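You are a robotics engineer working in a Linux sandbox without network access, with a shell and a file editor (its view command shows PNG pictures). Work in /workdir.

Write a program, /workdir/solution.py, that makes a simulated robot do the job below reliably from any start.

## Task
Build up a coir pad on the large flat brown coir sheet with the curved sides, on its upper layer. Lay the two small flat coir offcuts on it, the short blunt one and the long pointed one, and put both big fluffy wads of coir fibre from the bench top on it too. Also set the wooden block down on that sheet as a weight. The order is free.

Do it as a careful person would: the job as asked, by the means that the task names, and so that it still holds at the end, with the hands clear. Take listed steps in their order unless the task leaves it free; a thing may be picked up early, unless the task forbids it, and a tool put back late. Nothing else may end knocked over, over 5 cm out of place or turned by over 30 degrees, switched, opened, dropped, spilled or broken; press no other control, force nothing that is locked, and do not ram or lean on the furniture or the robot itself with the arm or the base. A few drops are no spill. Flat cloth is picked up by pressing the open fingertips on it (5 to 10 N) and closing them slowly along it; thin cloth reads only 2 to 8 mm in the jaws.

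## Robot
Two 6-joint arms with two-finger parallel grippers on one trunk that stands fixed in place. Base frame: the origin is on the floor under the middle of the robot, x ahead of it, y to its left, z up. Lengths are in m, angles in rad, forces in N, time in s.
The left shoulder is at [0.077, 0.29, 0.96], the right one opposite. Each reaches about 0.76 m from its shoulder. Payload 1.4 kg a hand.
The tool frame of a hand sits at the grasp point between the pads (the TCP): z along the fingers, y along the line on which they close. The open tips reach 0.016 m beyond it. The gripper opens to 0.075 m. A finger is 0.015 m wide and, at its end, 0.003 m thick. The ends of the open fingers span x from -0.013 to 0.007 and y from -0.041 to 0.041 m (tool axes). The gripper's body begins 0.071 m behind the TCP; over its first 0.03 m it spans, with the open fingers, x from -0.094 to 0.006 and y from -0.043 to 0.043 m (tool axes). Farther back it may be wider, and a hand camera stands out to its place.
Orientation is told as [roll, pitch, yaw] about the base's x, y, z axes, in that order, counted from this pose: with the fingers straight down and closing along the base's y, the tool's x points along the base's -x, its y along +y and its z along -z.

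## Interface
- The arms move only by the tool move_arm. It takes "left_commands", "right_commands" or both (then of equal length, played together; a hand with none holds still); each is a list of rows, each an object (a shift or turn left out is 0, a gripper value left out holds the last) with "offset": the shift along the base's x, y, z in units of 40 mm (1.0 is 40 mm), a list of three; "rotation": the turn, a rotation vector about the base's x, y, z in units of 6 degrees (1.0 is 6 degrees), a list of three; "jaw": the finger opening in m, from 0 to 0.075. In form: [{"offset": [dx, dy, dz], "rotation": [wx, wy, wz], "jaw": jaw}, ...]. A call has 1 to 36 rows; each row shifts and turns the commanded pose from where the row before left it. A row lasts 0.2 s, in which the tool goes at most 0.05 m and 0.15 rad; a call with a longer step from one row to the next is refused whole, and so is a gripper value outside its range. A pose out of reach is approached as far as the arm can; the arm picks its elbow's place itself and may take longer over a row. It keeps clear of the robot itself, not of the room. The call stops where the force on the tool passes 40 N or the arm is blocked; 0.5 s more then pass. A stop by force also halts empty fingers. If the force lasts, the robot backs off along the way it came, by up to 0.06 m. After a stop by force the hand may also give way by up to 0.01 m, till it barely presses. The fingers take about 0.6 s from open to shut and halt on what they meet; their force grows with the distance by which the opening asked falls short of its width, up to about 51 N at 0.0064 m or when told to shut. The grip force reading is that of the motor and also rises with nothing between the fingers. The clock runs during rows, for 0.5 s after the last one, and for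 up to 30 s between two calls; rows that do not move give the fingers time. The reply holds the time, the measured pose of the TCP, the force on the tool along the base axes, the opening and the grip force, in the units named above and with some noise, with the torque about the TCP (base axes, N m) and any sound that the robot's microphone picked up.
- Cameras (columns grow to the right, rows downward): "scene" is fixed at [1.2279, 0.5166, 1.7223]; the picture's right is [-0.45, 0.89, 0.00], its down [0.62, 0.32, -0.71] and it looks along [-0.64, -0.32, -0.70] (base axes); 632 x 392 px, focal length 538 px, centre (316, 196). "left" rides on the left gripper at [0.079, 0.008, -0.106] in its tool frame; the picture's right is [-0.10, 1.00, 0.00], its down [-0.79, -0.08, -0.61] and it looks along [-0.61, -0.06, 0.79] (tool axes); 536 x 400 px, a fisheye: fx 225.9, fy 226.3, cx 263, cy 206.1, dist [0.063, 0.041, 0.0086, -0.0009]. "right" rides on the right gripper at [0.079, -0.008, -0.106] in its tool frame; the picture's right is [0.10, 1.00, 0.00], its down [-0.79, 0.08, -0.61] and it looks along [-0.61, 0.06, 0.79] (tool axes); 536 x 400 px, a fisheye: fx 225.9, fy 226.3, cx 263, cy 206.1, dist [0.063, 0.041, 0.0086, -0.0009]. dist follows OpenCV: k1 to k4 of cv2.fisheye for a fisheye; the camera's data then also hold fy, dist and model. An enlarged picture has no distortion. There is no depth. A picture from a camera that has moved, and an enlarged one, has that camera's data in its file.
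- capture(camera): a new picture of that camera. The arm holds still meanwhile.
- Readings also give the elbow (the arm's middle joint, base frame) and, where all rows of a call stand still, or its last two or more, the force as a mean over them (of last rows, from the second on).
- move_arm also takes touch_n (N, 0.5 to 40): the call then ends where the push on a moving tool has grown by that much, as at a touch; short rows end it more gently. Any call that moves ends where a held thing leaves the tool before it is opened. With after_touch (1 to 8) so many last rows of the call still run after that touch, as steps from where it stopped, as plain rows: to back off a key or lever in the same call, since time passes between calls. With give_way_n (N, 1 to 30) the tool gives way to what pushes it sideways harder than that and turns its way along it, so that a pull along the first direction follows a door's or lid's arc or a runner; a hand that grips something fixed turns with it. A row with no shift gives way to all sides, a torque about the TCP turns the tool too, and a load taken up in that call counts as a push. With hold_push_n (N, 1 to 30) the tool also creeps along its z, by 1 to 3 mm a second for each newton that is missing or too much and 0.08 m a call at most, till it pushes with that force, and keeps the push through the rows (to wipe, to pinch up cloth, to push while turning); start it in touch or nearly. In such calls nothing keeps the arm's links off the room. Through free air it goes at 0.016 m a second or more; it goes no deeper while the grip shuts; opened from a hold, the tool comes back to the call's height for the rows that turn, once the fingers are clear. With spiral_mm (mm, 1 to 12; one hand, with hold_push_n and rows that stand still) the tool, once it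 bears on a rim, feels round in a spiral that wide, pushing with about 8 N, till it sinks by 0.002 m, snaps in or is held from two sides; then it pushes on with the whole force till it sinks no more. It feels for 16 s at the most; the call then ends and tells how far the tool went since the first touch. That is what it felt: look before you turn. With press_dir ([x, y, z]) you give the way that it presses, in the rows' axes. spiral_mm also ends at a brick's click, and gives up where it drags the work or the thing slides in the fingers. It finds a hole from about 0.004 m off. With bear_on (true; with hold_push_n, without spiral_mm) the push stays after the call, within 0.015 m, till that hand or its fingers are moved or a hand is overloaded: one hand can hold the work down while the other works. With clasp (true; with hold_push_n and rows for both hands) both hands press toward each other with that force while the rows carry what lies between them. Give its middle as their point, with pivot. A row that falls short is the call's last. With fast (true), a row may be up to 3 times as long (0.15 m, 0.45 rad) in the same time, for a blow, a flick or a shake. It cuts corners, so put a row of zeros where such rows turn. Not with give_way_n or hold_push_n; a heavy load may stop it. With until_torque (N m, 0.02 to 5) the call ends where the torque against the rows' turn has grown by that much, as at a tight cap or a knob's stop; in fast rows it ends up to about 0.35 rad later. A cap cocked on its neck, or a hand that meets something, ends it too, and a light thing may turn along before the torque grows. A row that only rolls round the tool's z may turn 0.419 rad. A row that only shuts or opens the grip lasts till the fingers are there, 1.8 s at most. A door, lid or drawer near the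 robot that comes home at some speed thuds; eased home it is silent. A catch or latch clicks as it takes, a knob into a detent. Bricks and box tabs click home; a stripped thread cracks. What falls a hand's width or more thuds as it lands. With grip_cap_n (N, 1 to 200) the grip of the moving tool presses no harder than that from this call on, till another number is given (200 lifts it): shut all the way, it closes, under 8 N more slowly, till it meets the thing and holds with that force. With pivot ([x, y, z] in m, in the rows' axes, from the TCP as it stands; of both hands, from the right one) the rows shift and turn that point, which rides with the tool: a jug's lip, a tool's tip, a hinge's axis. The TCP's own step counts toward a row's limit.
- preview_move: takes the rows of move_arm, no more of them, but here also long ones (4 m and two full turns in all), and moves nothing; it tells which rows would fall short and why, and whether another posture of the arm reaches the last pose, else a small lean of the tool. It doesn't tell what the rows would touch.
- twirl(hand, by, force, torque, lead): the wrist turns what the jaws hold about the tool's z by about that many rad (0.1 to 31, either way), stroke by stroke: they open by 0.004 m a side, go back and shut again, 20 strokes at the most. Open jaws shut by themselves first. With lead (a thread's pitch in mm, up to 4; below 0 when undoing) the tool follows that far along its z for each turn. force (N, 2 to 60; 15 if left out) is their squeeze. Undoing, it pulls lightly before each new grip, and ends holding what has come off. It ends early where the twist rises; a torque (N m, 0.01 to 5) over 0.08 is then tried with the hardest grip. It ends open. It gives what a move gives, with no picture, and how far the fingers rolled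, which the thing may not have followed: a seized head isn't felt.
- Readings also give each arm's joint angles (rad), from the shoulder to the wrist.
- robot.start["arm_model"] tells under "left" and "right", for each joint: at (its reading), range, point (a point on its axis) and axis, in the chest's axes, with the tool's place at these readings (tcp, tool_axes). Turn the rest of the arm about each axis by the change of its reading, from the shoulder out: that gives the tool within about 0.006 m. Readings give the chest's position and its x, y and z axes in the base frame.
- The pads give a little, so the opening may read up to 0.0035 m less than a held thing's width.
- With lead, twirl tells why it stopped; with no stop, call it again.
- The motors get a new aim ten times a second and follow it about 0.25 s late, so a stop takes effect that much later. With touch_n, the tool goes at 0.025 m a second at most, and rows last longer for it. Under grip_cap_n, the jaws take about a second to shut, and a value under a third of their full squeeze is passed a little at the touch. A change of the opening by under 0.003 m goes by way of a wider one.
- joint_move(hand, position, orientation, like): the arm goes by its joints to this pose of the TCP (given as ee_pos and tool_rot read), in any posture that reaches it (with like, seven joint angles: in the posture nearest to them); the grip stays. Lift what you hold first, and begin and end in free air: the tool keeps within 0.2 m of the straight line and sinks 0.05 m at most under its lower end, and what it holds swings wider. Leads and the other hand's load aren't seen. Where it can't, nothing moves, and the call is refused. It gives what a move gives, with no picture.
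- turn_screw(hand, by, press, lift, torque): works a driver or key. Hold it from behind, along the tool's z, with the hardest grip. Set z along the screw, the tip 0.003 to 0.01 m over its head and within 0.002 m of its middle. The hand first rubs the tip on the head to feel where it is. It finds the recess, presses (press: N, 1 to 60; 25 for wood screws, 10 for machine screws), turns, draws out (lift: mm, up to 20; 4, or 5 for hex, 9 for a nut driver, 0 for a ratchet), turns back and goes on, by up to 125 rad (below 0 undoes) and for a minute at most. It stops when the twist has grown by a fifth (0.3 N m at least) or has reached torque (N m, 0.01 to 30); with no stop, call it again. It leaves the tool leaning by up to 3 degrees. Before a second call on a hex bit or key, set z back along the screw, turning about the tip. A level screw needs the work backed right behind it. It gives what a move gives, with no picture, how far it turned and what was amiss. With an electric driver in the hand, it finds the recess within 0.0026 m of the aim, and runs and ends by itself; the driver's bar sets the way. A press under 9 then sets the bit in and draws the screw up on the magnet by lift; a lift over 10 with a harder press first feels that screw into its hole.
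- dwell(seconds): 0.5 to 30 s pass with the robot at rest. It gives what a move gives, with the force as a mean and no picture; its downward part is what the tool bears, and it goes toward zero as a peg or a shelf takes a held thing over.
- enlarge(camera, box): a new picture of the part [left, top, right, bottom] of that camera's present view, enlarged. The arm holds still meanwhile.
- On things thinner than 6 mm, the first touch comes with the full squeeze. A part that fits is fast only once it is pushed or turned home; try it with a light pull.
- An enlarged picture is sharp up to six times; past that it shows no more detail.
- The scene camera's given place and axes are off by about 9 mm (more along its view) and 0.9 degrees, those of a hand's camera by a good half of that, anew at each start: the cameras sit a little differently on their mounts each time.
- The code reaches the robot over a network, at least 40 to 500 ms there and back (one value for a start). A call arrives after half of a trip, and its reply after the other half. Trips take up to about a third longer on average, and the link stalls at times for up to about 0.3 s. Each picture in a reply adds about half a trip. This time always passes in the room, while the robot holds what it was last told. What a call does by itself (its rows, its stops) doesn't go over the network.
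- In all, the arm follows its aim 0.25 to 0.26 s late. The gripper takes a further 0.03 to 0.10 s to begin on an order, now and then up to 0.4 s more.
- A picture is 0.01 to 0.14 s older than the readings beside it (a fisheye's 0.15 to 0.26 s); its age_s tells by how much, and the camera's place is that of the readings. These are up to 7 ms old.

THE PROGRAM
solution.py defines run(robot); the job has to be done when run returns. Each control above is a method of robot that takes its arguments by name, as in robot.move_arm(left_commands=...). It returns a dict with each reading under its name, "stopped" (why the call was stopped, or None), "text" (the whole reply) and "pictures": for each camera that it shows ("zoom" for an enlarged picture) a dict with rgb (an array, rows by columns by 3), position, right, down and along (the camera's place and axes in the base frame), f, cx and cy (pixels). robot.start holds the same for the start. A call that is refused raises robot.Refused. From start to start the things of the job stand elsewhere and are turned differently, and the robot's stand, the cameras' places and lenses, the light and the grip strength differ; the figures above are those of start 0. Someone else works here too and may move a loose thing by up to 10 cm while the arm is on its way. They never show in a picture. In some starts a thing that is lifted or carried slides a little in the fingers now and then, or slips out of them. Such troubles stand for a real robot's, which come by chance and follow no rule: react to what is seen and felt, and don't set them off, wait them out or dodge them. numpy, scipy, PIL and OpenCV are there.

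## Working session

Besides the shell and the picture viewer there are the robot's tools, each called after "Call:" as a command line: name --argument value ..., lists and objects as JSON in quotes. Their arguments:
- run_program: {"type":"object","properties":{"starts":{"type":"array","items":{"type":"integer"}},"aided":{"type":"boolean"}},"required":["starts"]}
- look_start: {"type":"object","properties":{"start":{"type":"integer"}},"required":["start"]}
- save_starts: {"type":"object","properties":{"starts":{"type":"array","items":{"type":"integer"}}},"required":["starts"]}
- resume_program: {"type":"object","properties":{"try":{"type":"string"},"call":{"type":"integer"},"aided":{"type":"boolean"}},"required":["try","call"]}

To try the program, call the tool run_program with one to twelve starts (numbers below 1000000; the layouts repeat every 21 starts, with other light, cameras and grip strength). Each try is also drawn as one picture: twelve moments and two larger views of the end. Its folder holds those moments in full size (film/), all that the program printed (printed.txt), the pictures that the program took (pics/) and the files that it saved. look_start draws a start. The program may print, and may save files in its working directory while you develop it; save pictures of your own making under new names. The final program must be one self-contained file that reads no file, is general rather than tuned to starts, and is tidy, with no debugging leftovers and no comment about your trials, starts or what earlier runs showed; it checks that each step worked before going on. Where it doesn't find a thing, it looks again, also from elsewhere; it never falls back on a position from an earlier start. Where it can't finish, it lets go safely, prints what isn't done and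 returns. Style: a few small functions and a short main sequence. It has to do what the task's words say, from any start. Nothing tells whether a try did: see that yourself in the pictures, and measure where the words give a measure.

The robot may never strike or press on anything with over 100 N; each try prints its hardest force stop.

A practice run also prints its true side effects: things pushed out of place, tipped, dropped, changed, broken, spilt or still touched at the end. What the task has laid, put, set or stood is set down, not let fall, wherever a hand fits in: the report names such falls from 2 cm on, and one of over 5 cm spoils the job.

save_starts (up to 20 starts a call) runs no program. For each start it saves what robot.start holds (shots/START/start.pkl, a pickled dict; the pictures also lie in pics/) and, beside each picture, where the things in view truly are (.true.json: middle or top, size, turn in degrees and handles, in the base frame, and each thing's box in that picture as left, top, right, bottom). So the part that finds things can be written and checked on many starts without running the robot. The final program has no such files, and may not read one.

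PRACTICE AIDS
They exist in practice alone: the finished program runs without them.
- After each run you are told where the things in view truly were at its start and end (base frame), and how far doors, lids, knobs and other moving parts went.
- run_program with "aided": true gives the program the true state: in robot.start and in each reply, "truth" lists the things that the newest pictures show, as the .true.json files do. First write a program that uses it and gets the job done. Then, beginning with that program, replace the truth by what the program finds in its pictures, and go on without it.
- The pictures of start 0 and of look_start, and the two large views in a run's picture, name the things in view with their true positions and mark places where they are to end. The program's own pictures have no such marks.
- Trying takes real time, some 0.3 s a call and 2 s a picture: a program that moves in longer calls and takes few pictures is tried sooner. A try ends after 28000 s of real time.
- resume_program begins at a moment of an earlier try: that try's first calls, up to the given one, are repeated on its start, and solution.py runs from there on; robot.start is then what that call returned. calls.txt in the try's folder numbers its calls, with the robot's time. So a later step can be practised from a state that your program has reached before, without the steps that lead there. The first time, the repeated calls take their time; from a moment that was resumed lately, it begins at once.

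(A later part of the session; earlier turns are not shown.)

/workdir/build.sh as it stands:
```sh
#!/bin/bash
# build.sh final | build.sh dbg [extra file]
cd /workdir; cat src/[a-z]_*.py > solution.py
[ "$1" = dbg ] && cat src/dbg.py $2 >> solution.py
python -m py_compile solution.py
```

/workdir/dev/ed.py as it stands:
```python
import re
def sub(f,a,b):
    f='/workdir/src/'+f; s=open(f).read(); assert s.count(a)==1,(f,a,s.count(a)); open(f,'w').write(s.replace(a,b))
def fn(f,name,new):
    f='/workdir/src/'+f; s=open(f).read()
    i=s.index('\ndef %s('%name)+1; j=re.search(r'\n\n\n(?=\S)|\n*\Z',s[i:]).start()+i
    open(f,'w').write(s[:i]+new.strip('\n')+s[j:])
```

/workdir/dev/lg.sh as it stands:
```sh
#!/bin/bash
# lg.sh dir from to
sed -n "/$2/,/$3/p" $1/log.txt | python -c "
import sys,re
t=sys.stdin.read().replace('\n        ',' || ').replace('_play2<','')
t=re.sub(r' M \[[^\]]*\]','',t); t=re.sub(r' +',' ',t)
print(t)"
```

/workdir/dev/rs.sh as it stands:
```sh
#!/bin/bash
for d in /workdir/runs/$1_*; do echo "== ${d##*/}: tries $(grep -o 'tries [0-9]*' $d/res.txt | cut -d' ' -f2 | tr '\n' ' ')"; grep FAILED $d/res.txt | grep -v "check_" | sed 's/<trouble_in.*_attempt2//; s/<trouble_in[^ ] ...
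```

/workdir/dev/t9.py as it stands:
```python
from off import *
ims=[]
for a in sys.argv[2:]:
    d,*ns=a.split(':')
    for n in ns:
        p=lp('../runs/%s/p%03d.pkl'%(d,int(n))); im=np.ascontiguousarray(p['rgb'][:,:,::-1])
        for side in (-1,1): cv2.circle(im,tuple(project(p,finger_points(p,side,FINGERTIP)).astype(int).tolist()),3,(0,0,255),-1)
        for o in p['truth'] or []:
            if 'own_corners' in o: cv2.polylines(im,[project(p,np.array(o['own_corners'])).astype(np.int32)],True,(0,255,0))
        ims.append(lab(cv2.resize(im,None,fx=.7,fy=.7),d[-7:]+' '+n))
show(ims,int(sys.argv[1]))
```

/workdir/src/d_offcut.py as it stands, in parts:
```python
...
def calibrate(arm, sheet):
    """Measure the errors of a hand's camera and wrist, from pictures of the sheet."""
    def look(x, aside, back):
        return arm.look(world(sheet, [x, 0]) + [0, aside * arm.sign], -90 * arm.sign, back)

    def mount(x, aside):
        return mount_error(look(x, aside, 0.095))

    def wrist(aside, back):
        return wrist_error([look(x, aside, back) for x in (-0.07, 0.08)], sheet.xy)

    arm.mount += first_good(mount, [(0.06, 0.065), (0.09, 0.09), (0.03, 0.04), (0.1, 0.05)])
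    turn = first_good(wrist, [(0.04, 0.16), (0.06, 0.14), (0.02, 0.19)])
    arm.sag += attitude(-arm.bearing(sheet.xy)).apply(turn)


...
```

View /workdir/runs/029_start53/film.png

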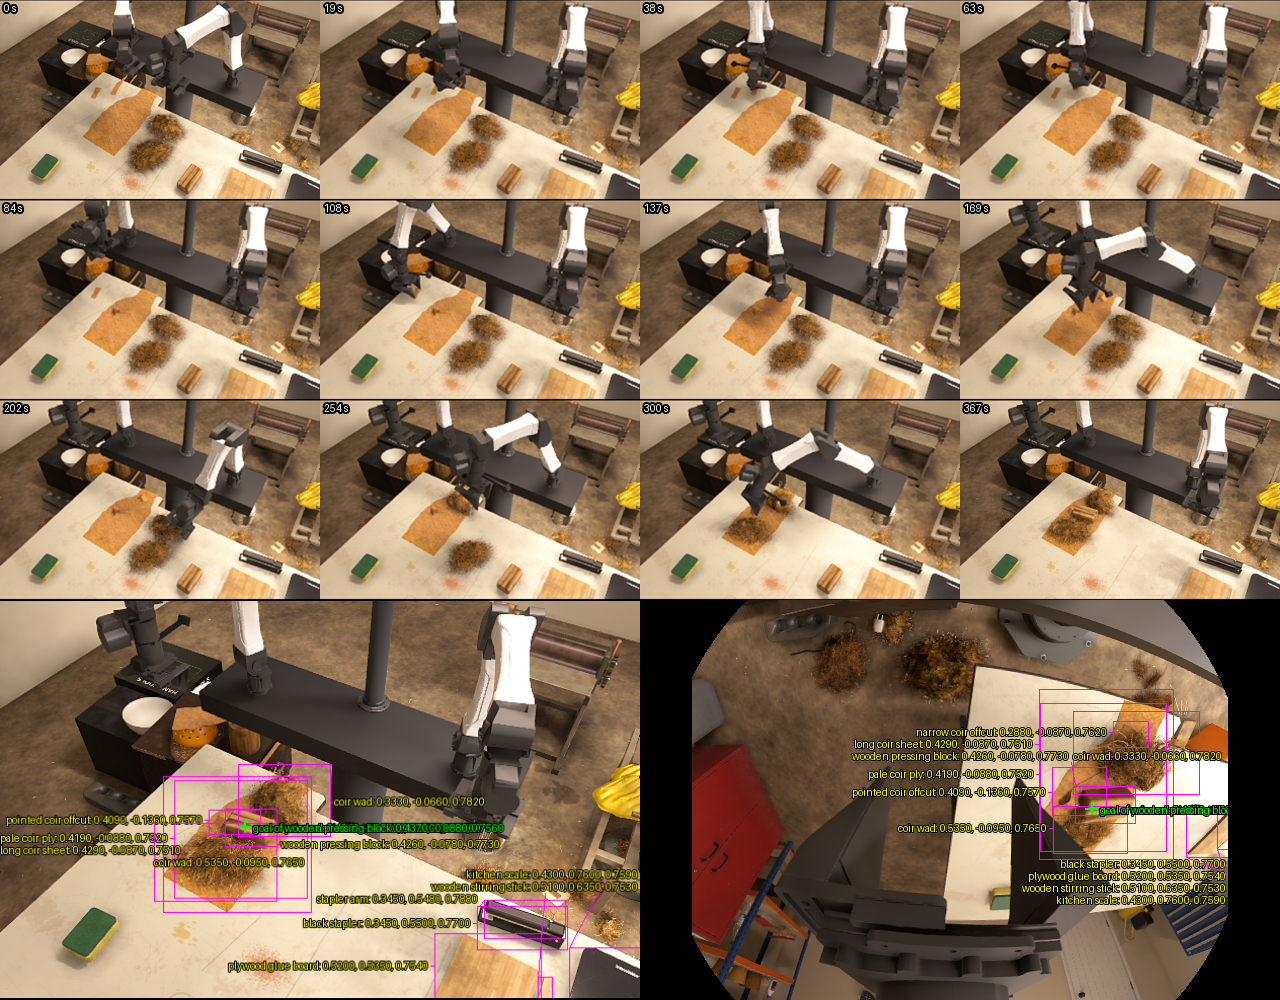

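```bash
cd /workdir && dev/lg.sh runs/029_start44 'picture 29' 'picture 35' | cut -c1-200 | sed 's/ F \[[^]]*\]//'; dev/lg.sh runs/029_start50 'picture 32' 'picture 33' | cut -c1-260 | sed 's/ F \[[^]]*\]//'; cd dev; python t9.py 4 029_start50:1:14:15:16
```

```text
picture 29 _picture2<look<home_in
l move<via<travel 7 t 307.3 449,362,858 [-77.4 -2.4 -22.9] g 0.0743 0.0 || ply 416,-36 3 | wooden p 434,344,770 low 750 0
l move<travel<set_block 2 t 308.4 446,360,821 [-77.3 -0.2 -24.2] g 0.0743 0.0 || ply 416,-36 3 | wooden p 374,329,770 low 750 0
picture 30 _picture2<block_offset<set_block
## FAILED p30 block_offset<set_block<trouble_in<attempt<_attempt2 it is no longer where it was
l release<_release2<let_go 8 t 312.2 445,360,821 [-77.2 -0.3 -24.2] g 0.0743 0.0 || ply 416,-36 3 | wooden p 374,329,770 low 750 0
l move<via<rise 2 t 313.3 439,360,849 [-76.9 -1.9 -24.1] g 0.0743 0.0 || ply 416,-36 3 | wooden p 374,329,770 low 750 0
l move<via<rise 1 t 314.2 438,360,859 [-76.9 -2.1 -24. ] g 0.0743 0.1 || ply 416,-36 3 | wooden p 374,329,770 low 750 0
l move<travel<look 13 t 317.5 388,-9,979 [-90.3 9.8 -9. ] g 0.0743 0.3 || ply 416,-36 3 | coir wad 353,-24,772 low 766 
l move<travel<look 1 t 318.4 384,-7,967 [-89.7 7.1 -5.6] g 0.0743 0.1 || ply 416,-36 3 | coir wad 353,-24,772 low 766 
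picture 31 _picture2<look<view_sheet
## FAILED p31 check_block<trouble_in<attempt<_attempt2<work it is not to be seen on the sheet
l move<travel<look 13 t 323.7 454,346,991 [-89.3 2.4 1.5] g 0.0743 0.2 || ply 416,-36 3 | wooden p 374,329,770 low 750 0
picture 32 _picture2<look<search
l move<travel<look 6 t 327.2 374,336,918 [-54.4 0.2 0.8] g 0.0743 0.0 || ply 416,-36 3 | wooden p 374,329,770 low 750 0
picture 33 _picture2<look<home_in
l move<via<travel 7 t 330.9 368,340,863 [-76.5 -1.9 -23.8] g 0.0743 0.1 || ply 416,-36 3 | wooden p 374,329,770 low 750 0
l move<travel<set_block 2 t 331.9 368,341,822 [-76.5 -0.2 -24.4] g 0.0743 0.0 || ply 416,-36 3 | wooden p 374,329,770 low 750 0
picture 34 _picture2<block_offset<set_block
l move<take_block<set_block 1 t 334.4 369,339,811 [-76.7 0.2 -24.4] g 0.0743 0.0 || ply 416,-36 3 | wooden p 374,329,770 low 750 0
l move<take_block<set_block 4 t 335.9 368,339,776 [-76.6 0.1 -24. ] g 0.0743 0.1 || ply 416,-36 3 | wooden p 374,329,770 low 750 0
l move<take_block<set_block 1 t 336.8 367,339,776 [-76.3 -0. -24. ] g 0.0743 0.1 || ply 416,-36 3 | wooden p 374,329,770 low 750 0
l grip<_grip2<take_block 3 t 338.2 367,339,775 [-76.3 -0.2 -24. ] g 0.0581 54.6 || ply 416,-36 3 | wooden p 373,329,770 low 750 0
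## grip 0.0581 367,339,775 [-76. -0. -24.]
l move<leave_block<set_block 3 t 339.5 360,336,800 [-76.2 -2.1 -23.8] g 0.058 54.0 || ply 416,-36 3 | wooden p 365,326,795 low 774 1
l move<leave_block<set_block 2 t 340.6 366,339,810 [-76.3 -0.5 -23.7] g 0.058 53.8 || ply 416,-36 3 | wooden p 372,329,805 low 784 1
l move<via<leave_block 13 t 343.7 402,145,809 [-77.2 1.6 -25.1] g 0.0 42.3 stopped in row 12 (left hand): the held thing left the tool; the commanded pose is now the || ply 416,-36
## FAILED p34 check<move<via<leave_block<set_block it is not in the fingers
l release<_release2<let_go 8 t 346.3 402,146,808 [-77.2 1.6 -25.1] g 0.075 0.0 || ply 416,-36 3 | wooden p 396,216,770 low 750 0
l move<via<rise 2 t 347.4 399,146,856 [-77.2 1.6 -25. ] g 0.075 0.0 || ply 416,-36 3 | wooden p 396,216,770 low 750 0
l move<travel<look 7 t 349.7 390,-10,977 [-89.7 8.5 -7.8] g 0.075 0.1 || ply 416,-36 3 | coir wad 353,-24,772 low 766 
picture 35 _picture2<look<view_sheet

picture 32 _picture2<block_offset<set_block
l move<take_block<set_block 1 t 306.9 451,345,810 [-22.9 -0. -32. ] g 0.0748 0.1 || ply 466,-80 0 | wooden p 456,347,770 low 750 0
l move<take_block<set_block 4 t 308.3 452,344,776 [-22.9 -0. -32. ] g 0.0748 0.1 || ply 466,-80 0 | wooden p 456,347,770 low 750 0
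l move<take_block<set_block 1 t 309.2 451,344,774 [-22.6 -0. -32. ] g 0.0748 0.0 || ply 466,-80 0 | wooden p 456,347,770 low 750 0
l grip<_grip2<take_block 3 t 310.6 451,345,774 [-22.3 0.2 -31.9] g 0.0577 52.7 || ply 466,-80 0 | wooden p 455,345,770 low 750 0
## grip 0.0577 451,345,774 [-22. 0. -32.]
l move<leave_block<set_block 3 t 312.5 440,343,798 [-22.4 -1. -29.9] g 0.0571 52.7 || ply 466,-80 0 | wooden p 442,344,771 low 750 1
l move<leave_block<set_block 2 t 313.6 455,346,811 [-22.2 0.7 -32.3] g 0.0471 0.1 || ply 466,-80 0 | wooden p 446,344,770 low 750 0
l move<via<leave_block 16 t 314.6 458,334,812 [-24.4 0.6 -32.9] g 0.0 36.4 stopped in row 3 (left hand): the held thing left the tool; the commanded pose is now the || ply 466,-80 0 | wooden p 446,344,770 low 750 0
## FAILED p32 check<move<via<leave_block<set_block it is not in the fingers
l release<_release2<let_go 8 t 317.1 458,335,812 [-24.4 0.7 -33. ] g 0.0748 0.1 || ply 466,-80 0 | wooden p 446,344,770 low 750 0
l move<via<rise 2 t 318.1 455,335,854 [-24.4 0.4 -32.5] g 0.0748 0.2 || ply 466,-80 0 | wooden p 446,344,770 low 750 0
l move<travel<look 14 t 321.6 421,-27,968 [-86.9 14. -12.6] g 0.0748 0.0 || ply 466,-80 0 | coir wad 402,-56,773 low 766 
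picture 33 _picture2<look<view_sheet
```

View /workdir/view/t.png

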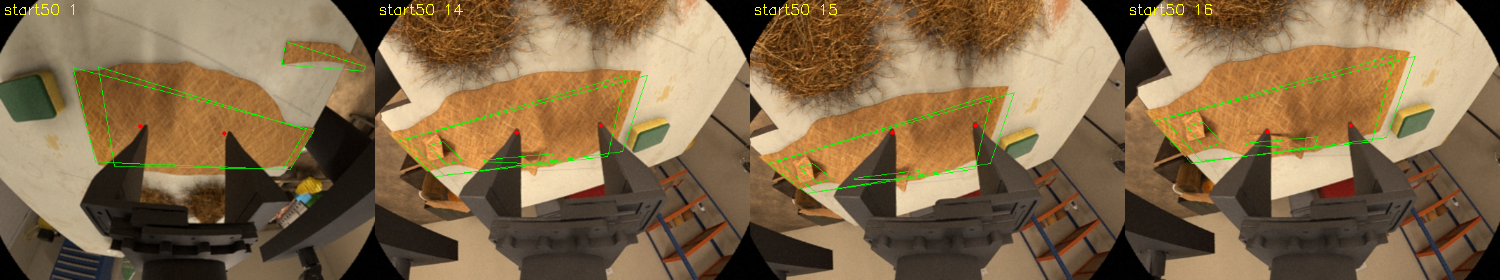

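```bash
cd /workdir/dev && python - <<'EOF'
from ed import *
sub('d_offcut.py','[(0.06, 0.065), (0.09, 0.09), (0.03, 0.04), (0.1, 0.05)]','[(0.03, 0.06), (0.01, 0.035), (0.05, 0.085), (0.06, 0.035), (0.0, 0.085)]')
EOF
cd .. && ./build.sh dbg
```

```text
(no output)
```

Call:
run_program --starts '[58,59,60,61,62,63,64,66,67,68,70,72]' --aided true

```text
start 58: the program ran to its end; ended at 770 s after 434 calls; force stops 0; side effects: none; picture: runs/030_start58/film.png
truly, at the start (base frame, m): narrow coir offcut middle [0.38, -0.3, 0.751], its own corners [[0.338, -0.296, 0.751], [0.35, -0.327, 0.751], [0.418, -0.303, 0.751], [0.414, -0.276, 0.751]], 100% lying open; pale coir ply middle [0.415, -0.079, 0.752], its own corners [[0.246, -0.015, 0.752], [0.249, -0.114, 0.752], [0.582, -0.176, 0.752], [0.587, 0.007, 0.752]], 100% lying open; pointed coir offcut middle [0.267, -0.232, 0.751], its own corners [[0.189, -0.234, 0.751], [0.189, -0.24, 0.751], [0.347, -0.233, 0.751], [0.342, -0.204, 0.751]], 100% lying open; coir wad middle [0.383, 0.113, 0.77]; coir wad middle [0.551, 0.132, 0.763]; wooden pressing block middle [0.466, 0.346, 0.77], turned -60.0 degrees; long coir sheet middle [0.425, -0.079, 0.751], its own corners [[0.226, -0.014, 0.751], [0.228, -0.114, 0.751], [0.622, -0.176, 0.751], [0.629, 0.004, 0.751]], 100% lying open; sponge middle [0.7, -0.117, 0.766]
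truly, at the end (base frame, m): narrow coir offcut middle [0.234, -0.302, 0.743], its own corners [[0.23, -0.288, 0.714], [0.229, -0.321, 0.72], [0.254, -0.314, 0.758], [0.256, -0.287, 0.759]], 54% lying open; pale coir ply middle [0.412, -0.083, 0.752], its own corners [[0.243, -0.02, 0.752], [0.246, -0.119, 0.752], [0.579, -0.18, 0.752], [0.584, 0.004, 0.752]], 100% lying open; pointed coir offcut middle [0.4, -0.127, 0.757], its own corners [[0.33, -0.097, 0.753], [0.327, -0.102, 0.753], [0.467, -0.162, 0.765], [0.476, -0.133, 0.766]], 100% lying open; coir wad middle [0.33, -0.054, 0.773]; coir wad middle [0.535, -0.094, 0.765]; wooden pressing block middle [0.44, -0.075, 0.773], turned -79.0 degrees; stapler arm middle [0.345, 0.548, 0.788], turned to -0.0 degrees (shut 0.0, open 5.0); black stapler middle [0.345, 0.55, 0.77], turned -82.0 degrees; plywood glue board middle [0.52, 0.535, 0.754], turned -90.0 degrees; wooden stirring stick middle [0.51, 0.635, 0.753], turned 2.0 degrees; long coir sheet middle [0.422, -0.083, 0.751], its own corners [[0.223, -0.019, 0.751], [0.225, -0.119, 0.751], [0.619, -0.18, 0.751], [0.625, 0.001, 0.751]], 100% lying open; kitchen scale middle [0.43, 0.76, 0.759], turned 90.0 degrees
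truly, parts that move: stapler arm turns from 0 (shut) to 5 (open) degrees: -0 at the start, -0 to -0 on the way, -0 at the end
Not done: the second offcut (it is not to be seen).

start 59: the program ran to its end; ended at 319 s after 196 calls; force stops 0; side effects: none; picture: runs/030_start59/film.png
truly, at the start (base frame, m): narrow coir offcut middle [0.38, -0.3, 0.751], its own corners [[0.338, -0.296, 0.751], [0.35, -0.327, 0.751], [0.418, -0.303, 0.751], [0.414, -0.276, 0.751]], 100% lying open; pale coir ply middle [0.415, -0.079, 0.752], its own corners [[0.246, -0.015, 0.752], [0.249, -0.114, 0.752], [0.582, -0.176, 0.752], [0.587, 0.007, 0.752]], 100% lying open; pointed coir offcut middle [0.267, -0.232, 0.751], its own corners [[0.189, -0.234, 0.751], [0.189, -0.24, 0.751], [0.347, -0.233, 0.751], [0.342, -0.204, 0.751]], 100% lying open; coir wad middle [0.383, 0.113, 0.77]; coir wad middle [0.551, 0.132, 0.763]; wooden pressing block middle [0.534, 0.305, 0.77], turned -136.0 degrees; long coir sheet middle [0.425, -0.079, 0.751], its own corners [[0.226, -0.014, 0.751], [0.228, -0.114, 0.751], [0.622, -0.176, 0.751], [0.629, 0.004, 0.751]], 100% lying open; stapler arm middle [0.345, 0.548, 0.788], turned to -0.0 degrees (shut 0.0, open 5.0); black stapler middle [0.345, 0.55, 0.77], turned -82.0 degrees; plywood glue board middle [0.52, 0.535, 0.754], turned -90.0 degrees
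truly, at the end (base frame, m): narrow coir offcut middle [0.289, -0.063, 0.763], its own corners [[0.275, -0.09, 0.753], [0.308, -0.086, 0.753], [0.299, -0.04, 0.753], [0.271, -0.039, 0.754]], 89% lying open; pale coir ply middle [0.416, -0.08, 0.752], its own corners [[0.247, -0.018, 0.752], [0.25, -0.117, 0.752], [0.583, -0.177, 0.752], [0.588, 0.007, 0.752]], 100% lying open; pointed coir offcut middle [0.404, -0.123, 0.756], its own corners [[0.333, -0.094, 0.755], [0.33, -0.099, 0.756], [0.471, -0.158, 0.765], [0.481, -0.129, 0.764]], 100% lying open; coir wad middle [0.35, -0.059, 0.775]; coir wad middle [0.537, -0.096, 0.765]; wooden pressing block middle [0.445, -0.072, 0.773], turned 99.0 degrees; stapler arm middle [0.345, 0.548, 0.788], turned to -0.0 degrees (shut 0.0, open 5.0); black stapler middle [0.345, 0.55, 0.77], turned -82.0 degrees; plywood glue board middle [0.52, 0.535, 0.754], turned -90.0 degrees; wooden stirring stick middle [0.51, 0.635, 0.753], turned 2.0 degrees; long coir sheet middle [0.426, -0.08, 0.751], its own corners [[0.227, -0.017, 0.751], [0.229, -0.117, 0.751], [0.623, -0.177, 0.751], [0.629, 0.004, 0.751]], 100% lying open; kitchen scale middle [0.43, 0.76, 0.759], turned 90.0 degrees
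truly, parts that move: stapler arm turns from 0 (shut) to 5 (open) degrees: -0 at the start, -0 to -0 on the way, -0 at the end

start 60: the program ran to its end; ended at 337 s after 199 calls; force stops 0; side effects: none; picture: runs/030_start60/film.png
truly, at the start (base frame, m): narrow coir offcut middle [0.43, -0.25, 0.751], its own corners [[0.388, -0.246, 0.751], [0.4, -0.277, 0.751], [0.468, -0.253, 0.751], [0.464, -0.226, 0.751]], 100% lying open; pale coir ply middle [0.465, -0.029, 0.752], its own corners [[0.296, 0.035, 0.752], [0.299, -0.064, 0.752], [0.632, -0.126, 0.752], [0.637, 0.057, 0.752]], 100% lying open; pointed coir offcut middle [0.317, -0.182, 0.751], its own corners [[0.239, -0.184, 0.751], [0.239, -0.19, 0.751], [0.397, -0.183, 0.751], [0.392, -0.154, 0.751]], 100% lying open; coir wad middle [0.433, 0.163, 0.77]; coir wad middle [0.601, 0.182, 0.763]; wooden pressing block middle [0.449, 0.395, 0.77], turned -57.0 degrees; long coir sheet middle [0.475, -0.029, 0.751], its own corners [[0.276, 0.036, 0.751], [0.278, -0.064, 0.751], [0.672, -0.126, 0.751], [0.679, 0.054, 0.751]], 100% lying open
truly, at the end (base frame, m): narrow coir offcut middle [0.318, -0.009, 0.763], its own corners [[0.315, -0.042, 0.753], [0.343, -0.027, 0.761], [0.324, 0.022, 0.753], [0.297, 0.021, 0.753]], 96% lying open; pale coir ply middle [0.466, -0.031, 0.752], its own corners [[0.297, 0.032, 0.752], [0.3, -0.067, 0.752], [0.634, -0.127, 0.752], [0.638, 0.057, 0.752]], 100% lying open; pointed coir offcut middle [0.457, -0.076, 0.757], its own corners [[0.385, -0.05, 0.753], [0.382, -0.055, 0.754], [0.525, -0.107, 0.767], [0.532, -0.078, 0.768]], 100% lying open; coir wad middle [0.388, -0.005, 0.773]; coir wad middle [0.587, -0.041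, 0.765]; wooden pressing block middle [0.491, -0.022, 0.773], turned -79.0 degrees; stapler arm middle [0.395, 0.598, 0.788], turned to -0.0 degrees (shut 0.0, open 5.0); black stapler middle [0.395, 0.6, 0.77], turned -82.0 degrees; plywood glue board middle [0.57, 0.585, 0.754], turned -90.0 degrees
truly, parts that move: stapler arm turns from 0 (shut) to 5 (open) degrees: -0 at the start, -0 to -0 on the way, -0 at the end

start 61: the program ran to its end; ended at 384 s after 254 calls; force stops 0; side effects: none; picture: runs/030_start61/film.png
truly, at the start (base frame, m): narrow coir offcut middle [0.48, -0.3, 0.751], its own corners [[0.438, -0.296, 0.751], [0.45, -0.327, 0.751], [0.518, -0.303, 0.751], [0.514, -0.276, 0.751]], 100% lying open; pale coir ply middle [0.515, -0.079, 0.752], its own corners [[0.346, -0.015, 0.752], [0.349, -0.114, 0.752], [0.682, -0.176, 0.752], [0.687, 0.007, 0.752]], 100% lying open; pointed coir offcut middle [0.367, -0.232, 0.751], its own corners [[0.289, -0.234, 0.751], [0.289, -0.24, 0.751], [0.447, -0.233, 0.751], [0.442, -0.204, 0.751]], 100% lying open; coir wad middle [0.483, 0.113, 0.77]; coir wad middle [0.651, 0.132, 0.763]; wooden pressing block middle [0.558, 0.373, 0.77], turned 89.0 degrees; long coir sheet middle [0.525, -0.079, 0.751], its own corners [[0.326, -0.014, 0.751], [0.328, -0.114, 0.751], [0.722, -0.176, 0.751], [0.729, 0.004, 0.751]], 100% lying open
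truly, at the end (base frame, m): narrow coir offcut middle [0.375, -0.068, 0.762], its own corners [[0.365, -0.099, 0.753], [0.397, -0.091, 0.753], [0.383, -0.04, 0.753], [0.356, -0.041, 0.757]], 99% lying open; pale coir ply middle [0.511, -0.08, 0.752], its own corners [[0.342, -0.015, 0.752], [0.344, -0.114, 0.752], [0.677, -0.178, 0.752], [0.683, 0.006, 0.752]], 100% lying open; pointed coir offcut middle [0.513, -0.141, 0.758], its own corners [[0.454, -0.099, 0.754], [0.45, -0.103, 0.754], [0.562, -0.187, 0.754], [0.579, -0.162, 0.753]], 100% lying open; coir wad middle [0.4, -0.04, 0.782]; coir wad middle [0.637, -0.086, 0.765]; wooden pressing block middle [0.516, -0.075, 0.773], turned 109.0 degrees; stapler arm middle [0.445, 0.548, 0.788], turned to -0.0 degrees (shut 0.0, open 5.0); black stapler middle [0.445, 0.55, 0.77], turned -82.0 degrees; plywood glue board middle [0.62, 0.535, 0.754], turned -90.0 degrees
truly, parts that move: stapler arm turns from 0 (shut) to 5 (open) degrees: -0 at the start, -0 to -0 on the way, -0 at the end

start 62: the program ran to its end; ended at 387 s after 230 calls; force stops 0; side effects: none; picture: runs/030_start62/film.png
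truly, at the start (base frame, m): narrow coir offcut middle [0.38, -0.3, 0.751], its own corners [[0.338, -0.296, 0.751], [0.35, -0.327, 0.751], [0.418, -0.303, 0.751], [0.414, -0.276, 0.751]], 100% lying open; pale coir ply middle [0.415, -0.079, 0.752], its own corners [[0.246, -0.015, 0.752], [0.249, -0.114, 0.752], [0.582, -0.176, 0.752], [0.587, 0.007, 0.752]], 100% lying open; pointed coir offcut middle [0.267, -0.232, 0.751], its own corners [[0.189, -0.234, 0.751], [0.189, -0.24, 0.751], [0.347, -0.233, 0.751], [0.342, -0.204, 0.751]], 100% lying open; coir wad middle [0.383, 0.113, 0.77]; coir wad middle [0.551, 0.132, 0.763]; wooden pressing block middle [0.382, 0.316, 0.77], turned -8.0 degrees; long coir sheet middle [0.425, -0.079, 0.751], its own corners [[0.226, -0.014, 0.751], [0.228, -0.114, 0.751], [0.622, -0.176, 0.751], [0.629, 0.004, 0.751]], 100% lying open
truly, at the end (base frame, m): narrow coir offcut middle [0.289, -0.08, 0.764], its own corners [[0.271, -0.104, 0.753], [0.305, -0.104, 0.754], [0.301, -0.057, 0.753], [0.274, -0.054, 0.754]], 78% lying open; pale coir ply middle [0.418, -0.087, 0.752], its own corners [[0.246, -0.031, 0.752], [0.253, -0.13, 0.752], [0.589, -0.176, 0.752], [0.586, 0.007, 0.752]], 100% lying open; pointed coir offcut middle [0.408, -0.14, 0.762], its own corners [[0.346, -0.111, 0.753], [0.343, -0.116, 0.753], [0.459, -0.166, 0.753], [0.465, -0.137, 0.756]], 100% lying open; coir wad middle [0.343, -0.076, 0.773]; coir wad middle [0.537, -0.091, 0.765]; wooden pressing block middle [0.442, -0.077, 0.772], turned -78.0 degrees; stapler arm middle [0.345, 0.548, 0.788], turned to -0.0 degrees (shut 0.0, open 5.0); black stapler middle [0.345, 0.55, 0.77], turned -82.0 degrees; plywood glue board middle [0.52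, 0.535, 0.754], turned -90.0 degrees; wooden stirring stick middle [0.51, 0.635, 0.753], turned 2.0 degrees; long coir sheet middle [0.428, -0.086, 0.751], its own corners [[0.226, -0.031, 0.751], [0.232, -0.131, 0.751], [0.629, -0.174, 0.751], [0.628, 0.006, 0.751]], 100% lying open; kitchen scale middle [0.43, 0.76, 0.759], turned 90.0 degrees
truly, parts that move: stapler arm turns from 0 (shut) to 5 (open) degrees: -0 at the start, -0 to -0 on the way, -0 at the end

start 63: the program ran to its end; ended at 336 s after 197 calls; force stops 0; side effects: none; picture: runs/030_start63/film.png
truly, at the start (base frame, m): narrow coir offcut middle [0.48, -0.25, 0.751], its own corners [[0.438, -0.246, 0.751], [0.45, -0.277, 0.751], [0.518, -0.253, 0.751], [0.514, -0.226, 0.751]], 100% lying open; pale coir ply middle [0.515, -0.029, 0.752], its own corners [[0.346, 0.035, 0.752], [0.349, -0.064, 0.752], [0.682, -0.126, 0.752], [0.687, 0.057, 0.752]], 100% lying open; pointed coir offcut middle [0.367, -0.182, 0.751], its own corners [[0.289, -0.184, 0.751], [0.289, -0.19, 0.751], [0.447, -0.183, 0.751], [0.442, -0.154, 0.751]], 100% lying open; coir wad middle [0.483, 0.163, 0.77]; coir wad middle [0.651, 0.182, 0.763]; wooden pressing block middle [0.641, 0.409, 0.77], turned -167.0 degrees; long coir sheet middle [0.525, -0.029, 0.751], its own corners [[0.326, 0.036, 0.751], [0.328, -0.064, 0.751], [0.722, -0.126, 0.751], [0.729, 0.054, 0.751]], 100% lying open
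truly, at the end (base frame, m): narrow coir offcut middle [0.367, -0.028, 0.761], its own corners [[0.367, -0.063, 0.753], [0.394, -0.046, 0.761], [0.373, 0.005, 0.753], [0.346, 0.003, 0.753]], 100% lying open; pale coir ply middle [0.517, -0.042, 0.752], its own corners [[0.344, 0.01, 0.752], [0.354, -0.089, 0.752], [0.69, -0.127, 0.752], [0.683, 0.057, 0.752]], 100% lying open; pointed coir offcut middle [0.517, -0.094, 0.765], its own corners [[0.451, -0.082, 0.753], [0.449, -0.088, 0.753], [0.569, -0.11, 0.753], [0.57, -0.08, 0.753]], 98% lying open; coir wad middle [0.444, -0.034, 0.772]; coir wad middle [0.638, -0.045, 0.765]; wooden pressing block middle [0.543, -0.024, 0.772], turned 107.0 degrees; stapler arm middle [0.445, 0.598, 0.788], turned to -0.0 degrees (shut 0.0, open 5.0); black stapler middle [0.445, 0.6, 0.77], turned -82.0 degrees; plywood glue board middle [0.62, 0.585, 0.754], turned -90.0 degrees
truly, parts that move: stapler arm turns from 0 (shut) to 5 (open) degrees: -0 at the start, -0 to -0 on the way, -0 at the end

start 64: the program ran to its end; ended at 345 s after 196 calls; force stops 0; side effects: none; picture: runs/030_start64/film.png
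truly, at the start (base frame, m): narrow coir offcut middle [0.43, -0.3, 0.751], its own corners [[0.388, -0.296, 0.751], [0.4, -0.327, 0.751], [0.468, -0.303, 0.751], [0.464, -0.276, 0.751]], 100% lying open; pale coir ply middle [0.465, -0.079, 0.752], its own corners [[0.296, -0.015, 0.752], [0.299, -0.114, 0.752], [0.632, -0.176, 0.752], [0.637, 0.007, 0.752]], 100% lying open; pointed coir offcut middle [0.317, -0.232, 0.751], its own corners [[0.239, -0.234, 0.751], [0.239, -0.24, 0.751], [0.397, -0.233, 0.751], [0.392, -0.204, 0.751]], 100% lying open; coir wad middle [0.433, 0.113, 0.77]; coir wad middle [0.601, 0.132, 0.763]; wooden pressing block middle [0.53, 0.337, 0.77], turned 116.0 degrees; long coir sheet middle [0.475, -0.079, 0.751], its own corners [[0.276, -0.014, 0.751], [0.278, -0.114, 0.751], [0.672, -0.176, 0.751], [0.679, 0.004, 0.751]], 100% lying open
truly, at the end (base frame, m): narrow coir offcut middle [0.323, -0.068, 0.763], its own corners [[0.317, -0.101, 0.753], [0.345, -0.089, 0.763], [0.335, -0.039, 0.753], [0.308, -0.035, 0.753]], 100% lying open; pale coir ply middle [0.469, -0.087, 0.752], its own corners [[0.298, -0.03, 0.752], [0.304, -0.129, 0.752], [0.639, -0.178, 0.752], [0.638, 0.006, 0.752]], 100% lying open; pointed coir offcut middle [0.469, -0.128, 0.757], its own corners [[0.399, -0.099, 0.753], [0.396, -0.104, 0.753], [0.533, -0.162, 0.769], [0.541, -0.133, 0.769]], 100% lying open; coir wad middle [0.383, -0.059, 0.772]; coir wad middle [0.586, -0.092, 0.765]; wooden pressing block middle [0.487, -0.075, 0.773], turned 101.0 degrees; stapler arm middle [0.395, 0.548, 0.788], turned to -0.0 degrees (shut 0.0, open 5.0); black stapler middle [0.395, 0.55, 0.77], turned -82.0 degrees; plywood glue board middle [0.57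, 0.535, 0.754], turned -90.0 degrees; wooden stirring stick middle [0.56, 0.635, 0.753], turned 2.0 degrees; long coir sheet middle [0.479, -0.087, 0.751], its own corners [[0.278, -0.029, 0.751], [0.283, -0.129, 0.751], [0.679, -0.177, 0.751], [0.679, 0.004, 0.751]], 100% lying open
truly, parts that move: stapler arm turns from 0 (shut) to 5 (open) degrees: -0 at the start, -0 to -0 on the way, -0 at the end

start 66: the program ran to its end; ended at 365 s after 203 calls; force stops 0; side effects: none; picture: runs/030_start66/film.png
truly, at the start (base frame, m): narrow coir offcut middle [0.43, -0.3, 0.751], its own corners [[0.388, -0.296, 0.751], [0.4, -0.327, 0.751], [0.468, -0.303, 0.751], [0.464, -0.276, 0.751]], 100% lying open; pale coir ply middle [0.465, -0.079, 0.752], its own corners [[0.296, -0.015, 0.752], [0.299, -0.114, 0.752], [0.632, -0.176, 0.752], [0.637, 0.007, 0.752]], 100% lying open; pointed coir offcut middle [0.317, -0.232, 0.751], its own corners [[0.239, -0.234, 0.751], [0.239, -0.24, 0.751], [0.397, -0.233, 0.751], [0.392, -0.204, 0.751]], 100% lying open; coir wad middle [0.433, 0.113, 0.77]; coir wad middle [0.601, 0.132, 0.763]; wooden pressing block middle [0.632, 0.28, 0.77], turned 106.0 degrees; long coir sheet middle [0.475, -0.079, 0.751], its own corners [[0.276, -0.014, 0.751], [0.278, -0.114, 0.751], [0.672, -0.176, 0.751], [0.679, 0.004, 0.751]], 100% lying open; stapler arm middle [0.395, 0.548, 0.788], turned to -0.0 degrees (shut 0.0, open 5.0); black stapler middle [0.395, 0.55, 0.77], turned -82.0 degrees
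truly, at the end (base frame, m): narrow coir offcut middle [0.329, -0.057, 0.761], its own corners [[0.313, -0.087, 0.753], [0.346, -0.086, 0.753], [0.341, -0.026, 0.754], [0.314, -0.025, 0.753]], 100% lying open; pale coir ply middle [0.468, -0.083, 0.752], its own corners [[0.298, -0.022, 0.752], [0.303, -0.121, 0.752], [0.637, -0.177, 0.752], [0.639, 0.007, 0.752]], 100% lying open; pointed coir offcut middle [0.458, -0.129, 0.755], its own corners [[0.387, -0.1, 0.753], [0.385, -0.105, 0.754], [0.526, -0.165, 0.761], [0.535, -0.136, 0.761]], 100% lying open; coir wad middle [0.394, -0.058, 0.773]; coir wad middle [0.59, -0.087, 0.765]; wooden pressing block middle [0.491, -0.074, 0.773], turned 100.0 degrees; stapler arm middle [0.395, 0.548, 0.788], turned to -0.0 degrees (shut 0.0, open 5.0); black stapler middle [0.395, 0.55, 0.77], turned -82.0 degrees; plywood glue board middle [0.57, 0.535, 0.754], turned -90.0 degrees; wooden stirring stick middle [0.56, 0.635, 0.753], turned 2.0 degrees; long coir sheet middle [0.478, -0.083, 0.751], its own corners [[0.278, -0.022, 0.751], [0.281, -0.122, 0.751], [0.677, -0.176, 0.751], [0.68, 0.004, 0.751]], 100% lying open
truly, parts that move: stapler arm turns from 0 (shut) to 5 (open) degrees: -0 at the start, -0 to -0 on the way, -0 at the end

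start 67: the program ran to its end; ended at 381 s after 211 calls; force stops 0; side effects: none; picture: runs/030_start67/film.png
truly, at the start (base frame, m): narrow coir offcut middle [0.38, -0.25, 0.751], its own corners [[0.338, -0.246, 0.751], [0.35, -0.277, 0.751], [0.418, -0.253, 0.751], [0.414, -0.226, 0.751]], 100% lying open; pale coir ply middle [0.415, -0.029, 0.752], its own corners [[0.246, 0.035, 0.752], [0.249, -0.064, 0.752], [0.582, -0.126, 0.752], [0.587, 0.057, 0.752]], 100% lying open; pointed coir offcut middle [0.267, -0.182, 0.751], its own corners [[0.189, -0.184, 0.751], [0.189, -0.19, 0.751], [0.347, -0.183, 0.751], [0.342, -0.154, 0.751]], 100% lying open; coir wad middle [0.383, 0.163, 0.77]; coir wad middle [0.551, 0.182, 0.763]; wooden pressing block middle [0.405, 0.329, 0.77], turned -95.0 degrees; long coir sheet middle [0.425, -0.029, 0.751], its own corners [[0.226, 0.036, 0.751], [0.228, -0.064, 0.751], [0.622, -0.126, 0.751], [0.629, 0.054, 0.751]], 100% lying open; stapler arm middle [0.345, 0.598, 0.788], turned to -0.0 degrees (shut 0.0, open 5.0); black stapler middle [0.345, 0.6, 0.77], turned -82.0 degrees
truly, at the end (base frame, m): narrow coir offcut middle [0.287, -0.017, 0.763], its own corners [[0.273, -0.043, 0.753], [0.306, -0.039, 0.753], [0.298, 0.007, 0.753], [0.27, 0.008, 0.754]], 82% lying open; pale coir ply middle [0.416, -0.031, 0.752], its own corners [[0.246, 0.031, 0.752], [0.25, -0.068, 0.752], [0.584, -0.126, 0.752], [0.587, 0.057, 0.752]], 100% lying open; pointed coir offcut middle [0.401, -0.074, 0.764], its own corners [[0.338, -0.05, 0.753], [0.336, -0.055, 0.753], [0.448, -0.1, 0.753], [0.457, -0.071, 0.753]], 98% lying open; coir wad middle [0.347, -0.002, 0.772]; coir wad middle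 [0.537, -0.039, 0.765]; wooden pressing block middle [0.441, -0.008, 0.772], turned 101.0 degrees; stapler arm middle [0.345, 0.598, 0.788], turned to -0.0 degrees (shut 0.0, open 5.0); black stapler middle [0.345, 0.6, 0.77], turned -82.0 degrees; plywood glue board middle [0.52, 0.585, 0.754], turned -90.0 degrees; wooden stirring stick middle [0.51, 0.685, 0.753], turned 2.0 degrees
truly, parts that move: stapler arm turns from 0 (shut) to 5 (open) degrees: -0 at the start, -0 to -0 on the way, -0 at the end

start 68: the program ran to its end; ended at 342 s after 192 calls; force stops 0; side effects: none; picture: runs/030_start68/film.png
truly, at the start (base frame, m): narrow coir offcut middle [0.38, -0.3, 0.751], its own corners [[0.338, -0.296, 0.751], [0.35, -0.327, 0.751], [0.418, -0.303, 0.751], [0.414, -0.276, 0.751]], 100% lying open; pale coir ply middle [0.415, -0.079, 0.752], its own corners [[0.246, -0.015, 0.752], [0.249, -0.114, 0.752], [0.582, -0.176, 0.752], [0.587, 0.007, 0.752]], 100% lying open; pointed coir offcut middle [0.267, -0.232, 0.751], its own corners [[0.189, -0.234, 0.751], [0.189, -0.24, 0.751], [0.347, -0.233, 0.751], [0.342, -0.204, 0.751]], 100% lying open; coir wad middle [0.383, 0.113, 0.77]; coir wad middle [0.551, 0.132, 0.763]; wooden pressing block middle [0.346, 0.391, 0.77], turned 0.0 degrees; long coir sheet middle [0.425, -0.079, 0.751], its own corners [[0.226, -0.014, 0.751], [0.228, -0.114, 0.751], [0.622, -0.176, 0.751], [0.629, 0.004, 0.751]], 100% lying open; stapler arm middle [0.345, 0.548, 0.788], turned to -0.0 degrees (shut 0.0, open 5.0); black stapler middle [0.345, 0.55, 0.77], turned -82.0 degrees; plywood glue board middle [0.52, 0.535, 0.754], turned -90.0 degrees
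truly, at the end (base frame, m): narrow coir offcut middle [0.289, -0.081, 0.763], its own corners [[0.276, -0.108, 0.753], [0.309, -0.102, 0.754], [0.299, -0.057, 0.753], [0.271, -0.057, 0.754]], 82% lying open; pale coir ply middle [0.42, -0.09, 0.752], its own corners [[0.248, -0.038, 0.752], [0.257, -0.136, 0.752], [0.593, -0.177, 0.752], [0.587, 0.007, 0.752]], 100% lying open; pointed coir offcut middle [0.412, -0.148, 0.758], its own corners [[0.342, -0.129, 0.753], [0.34, -0.134, 0.753], [0.479, -0.17, 0.753], [0.482, -0.14, 0.753]], 100% lying open; coir wad middle [0.347, -0.081, 0.772]; coir wad middle [0.543, -0.097, 0.765]; wooden pressing block middle [0.444, -0.072, 0.772], turned -77.0 degrees; stapler arm middle [0.345, 0.548, 0.788], turned to -0.0 degrees (shut 0.0, open 5.0); black stapler middle [0.345, 0.55, 0.77], turned -82.0 degrees; plywood glue board middle [0.52, 0.535, 0.754], turned -90.0 degrees; wooden stirring stick middle [0.51, 0.635, 0.753], turned 2.0 degrees; long coir sheet middle [0.431, -0.09, 0.751], its own corners [[0.228, -0.038, 0.751], [0.236, -0.138, 0.751], [0.633, -0.175, 0.751], [0.628, 0.006, 0.751]], 100% lying open; kitchen scale middle [0.43, 0.76, 0.759], turned 90.0 degrees
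truly, parts that move: stapler arm turns from 0 (shut) to 5 (open) degrees: -0 at the start, -0 to -0 on the way, -0 at the end

start 70: the program ran to its end; ended at 304 s after 194 calls; force stops 0; side effects: none; picture: runs/030_start70/film.png
truly, at the start (base frame, m): narrow coir offcut middle [0.48, -0.25, 0.751], its own corners [[0.438, -0.245, 0.751], [0.45, -0.277, 0.751], [0.518, -0.253, 0.751], [0.514, -0.226, 0.751]], 100% lying open; pale coir ply middle [0.515, -0.029, 0.752], its own corners [[0.346, 0.035, 0.752], [0.349, -0.064, 0.752], [0.682, -0.126, 0.752], [0.687, 0.057, 0.752]], 100% lying open; pointed coir offcut middle [0.367, -0.182, 0.751], its own corners [[0.289, -0.184, 0.751], [0.289, -0.19, 0.751], [0.447, -0.183, 0.751], [0.442, -0.154, 0.751]], 100% lying open; coir wad middle [0.483, 0.163, 0.77]; coir wad middle [0.651, 0.182, 0.763]; wooden pressing block middle [0.669, 0.301, 0.77], turned 47.0 degrees; long coir sheet middle [0.525, -0.029, 0.751], its own corners [[0.326, 0.036, 0.751], [0.328, -0.064, 0.751], [0.722, -0.126, 0.751], [0.729, 0.054, 0.751]], 100% lying open; stapler arm middle [0.445, 0.598, 0.788], turned to -0.0 degrees (shut 0.0, open 5.0)
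truly, at the end (base frame, m): narrow coir offcut middle [0.387, -0.016, 0.763], its own corners [[0.37, -0.042, 0.753], [0.403, -0.04, 0.753], [0.399, 0.007, 0.753], [0.372, 0.01, 0.754]], 89% lying open; pale coir ply middle [0.516, -0.031, 0.752], its own corners [[0.347, 0.032, 0.752], [0.35, -0.067, 0.752], [0.684, -0.127, 0.752], [0.688, 0.057, 0.752]], 100% lying open; pointed coir offcut middle [0.514, -0.076, 0.756], its own corners [[0.443, -0.048, 0.753], [0.44, -0.052, 0.754], [0.581, -0.11, 0.763], [0.59, -0.082, 0.765]], 100% lying open; coir wad middle [0.441, -0.003, 0.772]; coir wad middle [0.638, -0.037, 0.765]; wooden pressing block middle [0.543, -0.016, 0.773], turned -79.0 degrees; stapler arm middle [0.445, 0.598, 0.788], turned to -0.0 degrees (shut 0.0, open 5.0); black stapler middle [0.445, 0.6, 0.77], turned -82.0 degrees; plywood glue board middle [0.62, 0.585, 0.754], turned -90.0 degrees
truly, parts that move: stapler arm turns from 0 (shut) to 5 (open) degrees: -0 at the start, -0 to -0 on the way, -0 at the end

start 72: the program ran to its end; ended at 432 s after 263 calls; force stops 0; side effects: none; picture: runs/030_start72/film.png
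truly, at the start (base frame, m): narrow coir offcut middle [0.43, -0.35, 0.751], its own corners [[0.388, -0.346, 0.751], [0.4, -0.377, 0.751], [0.468, -0.353, 0.751], [0.464, -0.326, 0.751]], 100% lying open; pale coir ply middle [0.465, -0.129, 0.752], its own corners [[0.296, -0.065, 0.752], [0.299, -0.164, 0.752], [0.632, -0.226, 0.752], [0.637, -0.043, 0.752]], 100% lying open; pointed coir offcut middle [0.317, -0.282, 0.751], its own corners [[0.239, -0.284, 0.751], [0.239, -0.29, 0.751], [0.397, -0.283, 0.751], [0.392, -0.254, 0.751]], 100% lying open; coir wad middle [0.433, 0.063, 0.77]; coir wad middle [0.601, 0.082, 0.763]; wooden pressing block middle [0.737, 0.218, 0.77], turned -137.0 degrees; long coir sheet middle [0.475, -0.129, 0.751], its own corners [[0.276, -0.064, 0.751], [0.278, -0.164, 0.751], [0.672, -0.226, 0.751], [0.679, -0.046, 0.751]], 100% lying open
truly, at the end (base frame, m): narrow coir offcut middle [0.325, -0.111, 0.764], its own corners [[0.315, -0.139, 0.753], [0.347, -0.13, 0.753], [0.332, -0.086, 0.753], [0.304, -0.087, 0.756]], 82% lying open; pale coir ply middle [0.464, -0.126, 0.752], its own corners [[0.295, -0.063, 0.752], [0.298, -0.162, 0.752], [0.631, -0.222, 0.752], [0.636, -0.038, 0.752]], 100% lying open; pointed coir offcut middle [0.452, -0.181, 0.764], its own corners [[0.392, -0.149, 0.753], [0.389, -0.153, 0.753], [0.501, -0.209, 0.753], [0.51, -0.181, 0.759]], 94% lying open; coir wad middle [0.386, -0.108, 0.773]; coir wad middle [0.587, -0.132, 0.765]; wooden pressing block middle [0.485, -0.121, 0.772], turned 104.0 degrees; stapler arm middle [0.395, 0.498, 0.788], turned to -0.0 degrees (shut 0.0, open 5.0); black stapler middle [0.395, 0.5, 0.77], turned -82.0 degrees; plywood glue board middle [0.57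, 0.485, 0.754], turned -90.0 degrees; wooden stirring stick middle [0.56, 0.585, 0.753], turned 2.0 degrees; long coir sheet middle [0.474, -0.126, 0.751], its own corners [[0.275, -0.063, 0.751], [0.277, -0.163, 0.751], [0.671, -0.222, 0.751], [0.677, -0.041, 0.751]], 100% lying open; kitchen scale middle [0.48, 0.71, 0.759], turned 90.0 degrees
truly, parts that move: stapler arm turns from 0 (shut) to 5 (open) degrees: -0 at the start, -0 to -0 on the way, -0 at the end
```

```bash
cd /workdir; dev/rs.sh 030 | uniq -c | cut -c5-; cut -c1-140 runs/030_start58/res.txt | sed 's/<trouble_in[^ ]*//' | head -24
```

```text
  1 == 030_start58: tries 1 10 1 1 1 1 
  1    FAILED p10 check<grip<_grip2<pinch<lay_offcut it is not in the fingers
  1    FAILED p13 leaning<lay_offcut out of the right arm's reach
  1    FAILED p16 leaning<lay_offcut out of the right arm's reach
  1    FAILED p19 leaning<lay_offcut out of the right arm's reach
  1    FAILED p22 leaning<lay_offcut out of the right arm's reach
  1    FAILED p25 leaning<lay_offcut out of the right arm's reach
  1    FAILED p31 choose<lay_offcut it is not to be seen
  1    FAILED p37 choose<lay_offcut it is not to be seen
  1    FAILED p43 choose<lay_offcut it is not to be seen
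  1    FAILED p49 choose<lay_offcut it is not to be seen
  1    ply 412,-83 0 | poi -12,-44,5 1.00 | nar -179,-218,-9 0.54 | wad -82,29,21 | wad 123,-12,13 | blo 28,8,21 y-79 t1
  1 == 030_start59: tries 1 1 1 1 1 1 
  1    ply 416,-80 0 | poi -12,-43,4 1.00 | nar -127,18,11 0.89 | wad -66,21,23 | wad 121,-17,13 | blo 29,8,21 y99 t1
  1 == 030_start60: tries 1 1 1 1 1 1 
  1    ply 466,-31 0 | poi -9,-45,5 1.00 | nar -148,23,11 0.96 | wad -78,27,21 | wad 121,-11,13 | blo 25,9,21 y-79 t1
  1 == 030_start61: tries 1 1 1 1 2 1 
  1    FAILED p40 choose<set_block it is not to be seen
  1    ply 511,-80 -0 | poi 2,-61,6 1.00 | nar -136,11,10 0.99 | wad -111,40,30 | wad 126,-5,13 | blo 5,5,21 y109 t1
  1 == 030_start62: tries 1 2 1 1 1 1 
  1    FAILED p10 check<grip<_grip2<pinch<lay_offcut it is not in the fingers
  1    ply 418,-87 3 | poi -13,-52,10 1.00 | nar -129,13,12 0.78 | wad -74,15,21 | wad 119,-10,13 | blo 24,9,20 y-78 t0
  1 == 030_start63: tries 1 1 1 1 1 1 
  1    ply 517,-42 4 | poi -4,-52,13 0.98 | nar -149,25,9 1.00 | wad -72,13,20 | wad 120,-12,13 | blo 27,16,20 y107 t0
  1 == 030_start64: tries 1 1 1 1 1 1 
  1    ply 469,-87 2 | poi -2,-41,5 1.00 | nar -145,25,11 1.00 | wad -85,31,20 | wad 117,-10,13 | blo 18,11,21 y101 t1
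  1 == 030_start66: tries 1 1 1 1 1 1 
  1    ply 468,-83 1 | poi -11,-46,3 1.00 | nar -138,29,9 1.00 | wad -74,26,21 | wad 122,-6,13 | blo 23,9,21 y100 t1
  1 == 030_start67: tries 1 1 1 1 2 1 
  1    FAILED p30 block_offset<set_block it is no longer where it was
  1    ply 416,-31 1 | poi -16,-43,12 0.98 | nar -129,16,11 0.82 | wad -69,30,20 | wad 121,-9,13 | blo 25,23,20 y101 t0
  1 == 030_start68: tries 1 1 1 1 1 1 
  1    ply 420,-90 4 | poi -12,-57,6 1.00 | nar -130,18,11 0.82 | wad -72,14,20 | wad 122,-15,13 | blo 25,16,20 y-77 t0
  1 == 030_start70: tries 1 1 1 1 1 1 
  1    ply 516,-31 0 | poi -2,-45,4 1.00 | nar -129,16,11 0.89 | wad -75,29,20 | wad 122,-7,13 | blo 27,15,21 y-79 t1
  1 == 030_start72: tries 1 1 1 1 3 1 
  1    FAILED p29 set_block<work it is out of reach
  1    FAILED p33 check<move<via<leave_block<set_block it is not in the fingers
  1    ply 464,-126 0 | poi -12,-55,12 0.94 | nar -139,16,12 0.82 | wad -78,19,21 | wad 123,-7,13 | blo 21,5,20 y104 t0
   calib right mount -2,4,0 sag [ 0.8  3.1 -2.2] lift -5
   grip 0.0034 304,-228,765 [102.  -1.   1.]
   release 0.003 421,-128,782 [79.  0.  1.]
lay_offcut1 tries 1 t 80.5 p8 ply 415,-79 0 | poi -12,-42,7 1.00 | nar -35,-221,-1 1.00 | wad -32,192,18 | wad 136,211,11 | blo 51,425,18 y-
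   FAILED p10 check<grip<_grip2<pinch<lay_offcut it is not in the fingers
   FAILED p11 check_offcut it is not to be seen on the sheet
   grip 0.003 351,-289,761 [-77.  -1.   1.]
   FAILED p13 leaning<lay_offcut out of the right arm's reach
   release 0.003 351,-289,761 [-77.  -1.   1.]
   FAILED p14 check_offcut it is not to be seen on the sheet
   grip 0.003 325,-291,761 [-76.  -1.   2.]
   FAILED p16 leaning<lay_offcut out of the right arm's reach
   release 0.003 326,-291,761 [-76.  -1.   2.]
   FAILED p17 check_offcut it is not to be seen on the sheet
   grip 0.003 306,-295,761 [-75.  -1.   1.]
   FAILED p19 leaning<lay_offcut out of the right arm's reach
   release 0.003 306,-295,761 [-75.  -1.   1.]
   FAILED p20 check_offcut it is not to be seen on the sheet
   grip 0.003 282,-300,761 [-79.  -1.   1.]
   FAILED p22 leaning<lay_offcut out of the right arm's reach
   release 0.003 282,-300,761 [-80.  -1.   1.]
   FAILED p23 check_offcut it is not to be seen on the sheet
   grip 0.003 264,-303,761 [-84.  -0.   1.]
   FAILED p25 leaning<lay_offcut out of the right arm's reach
```

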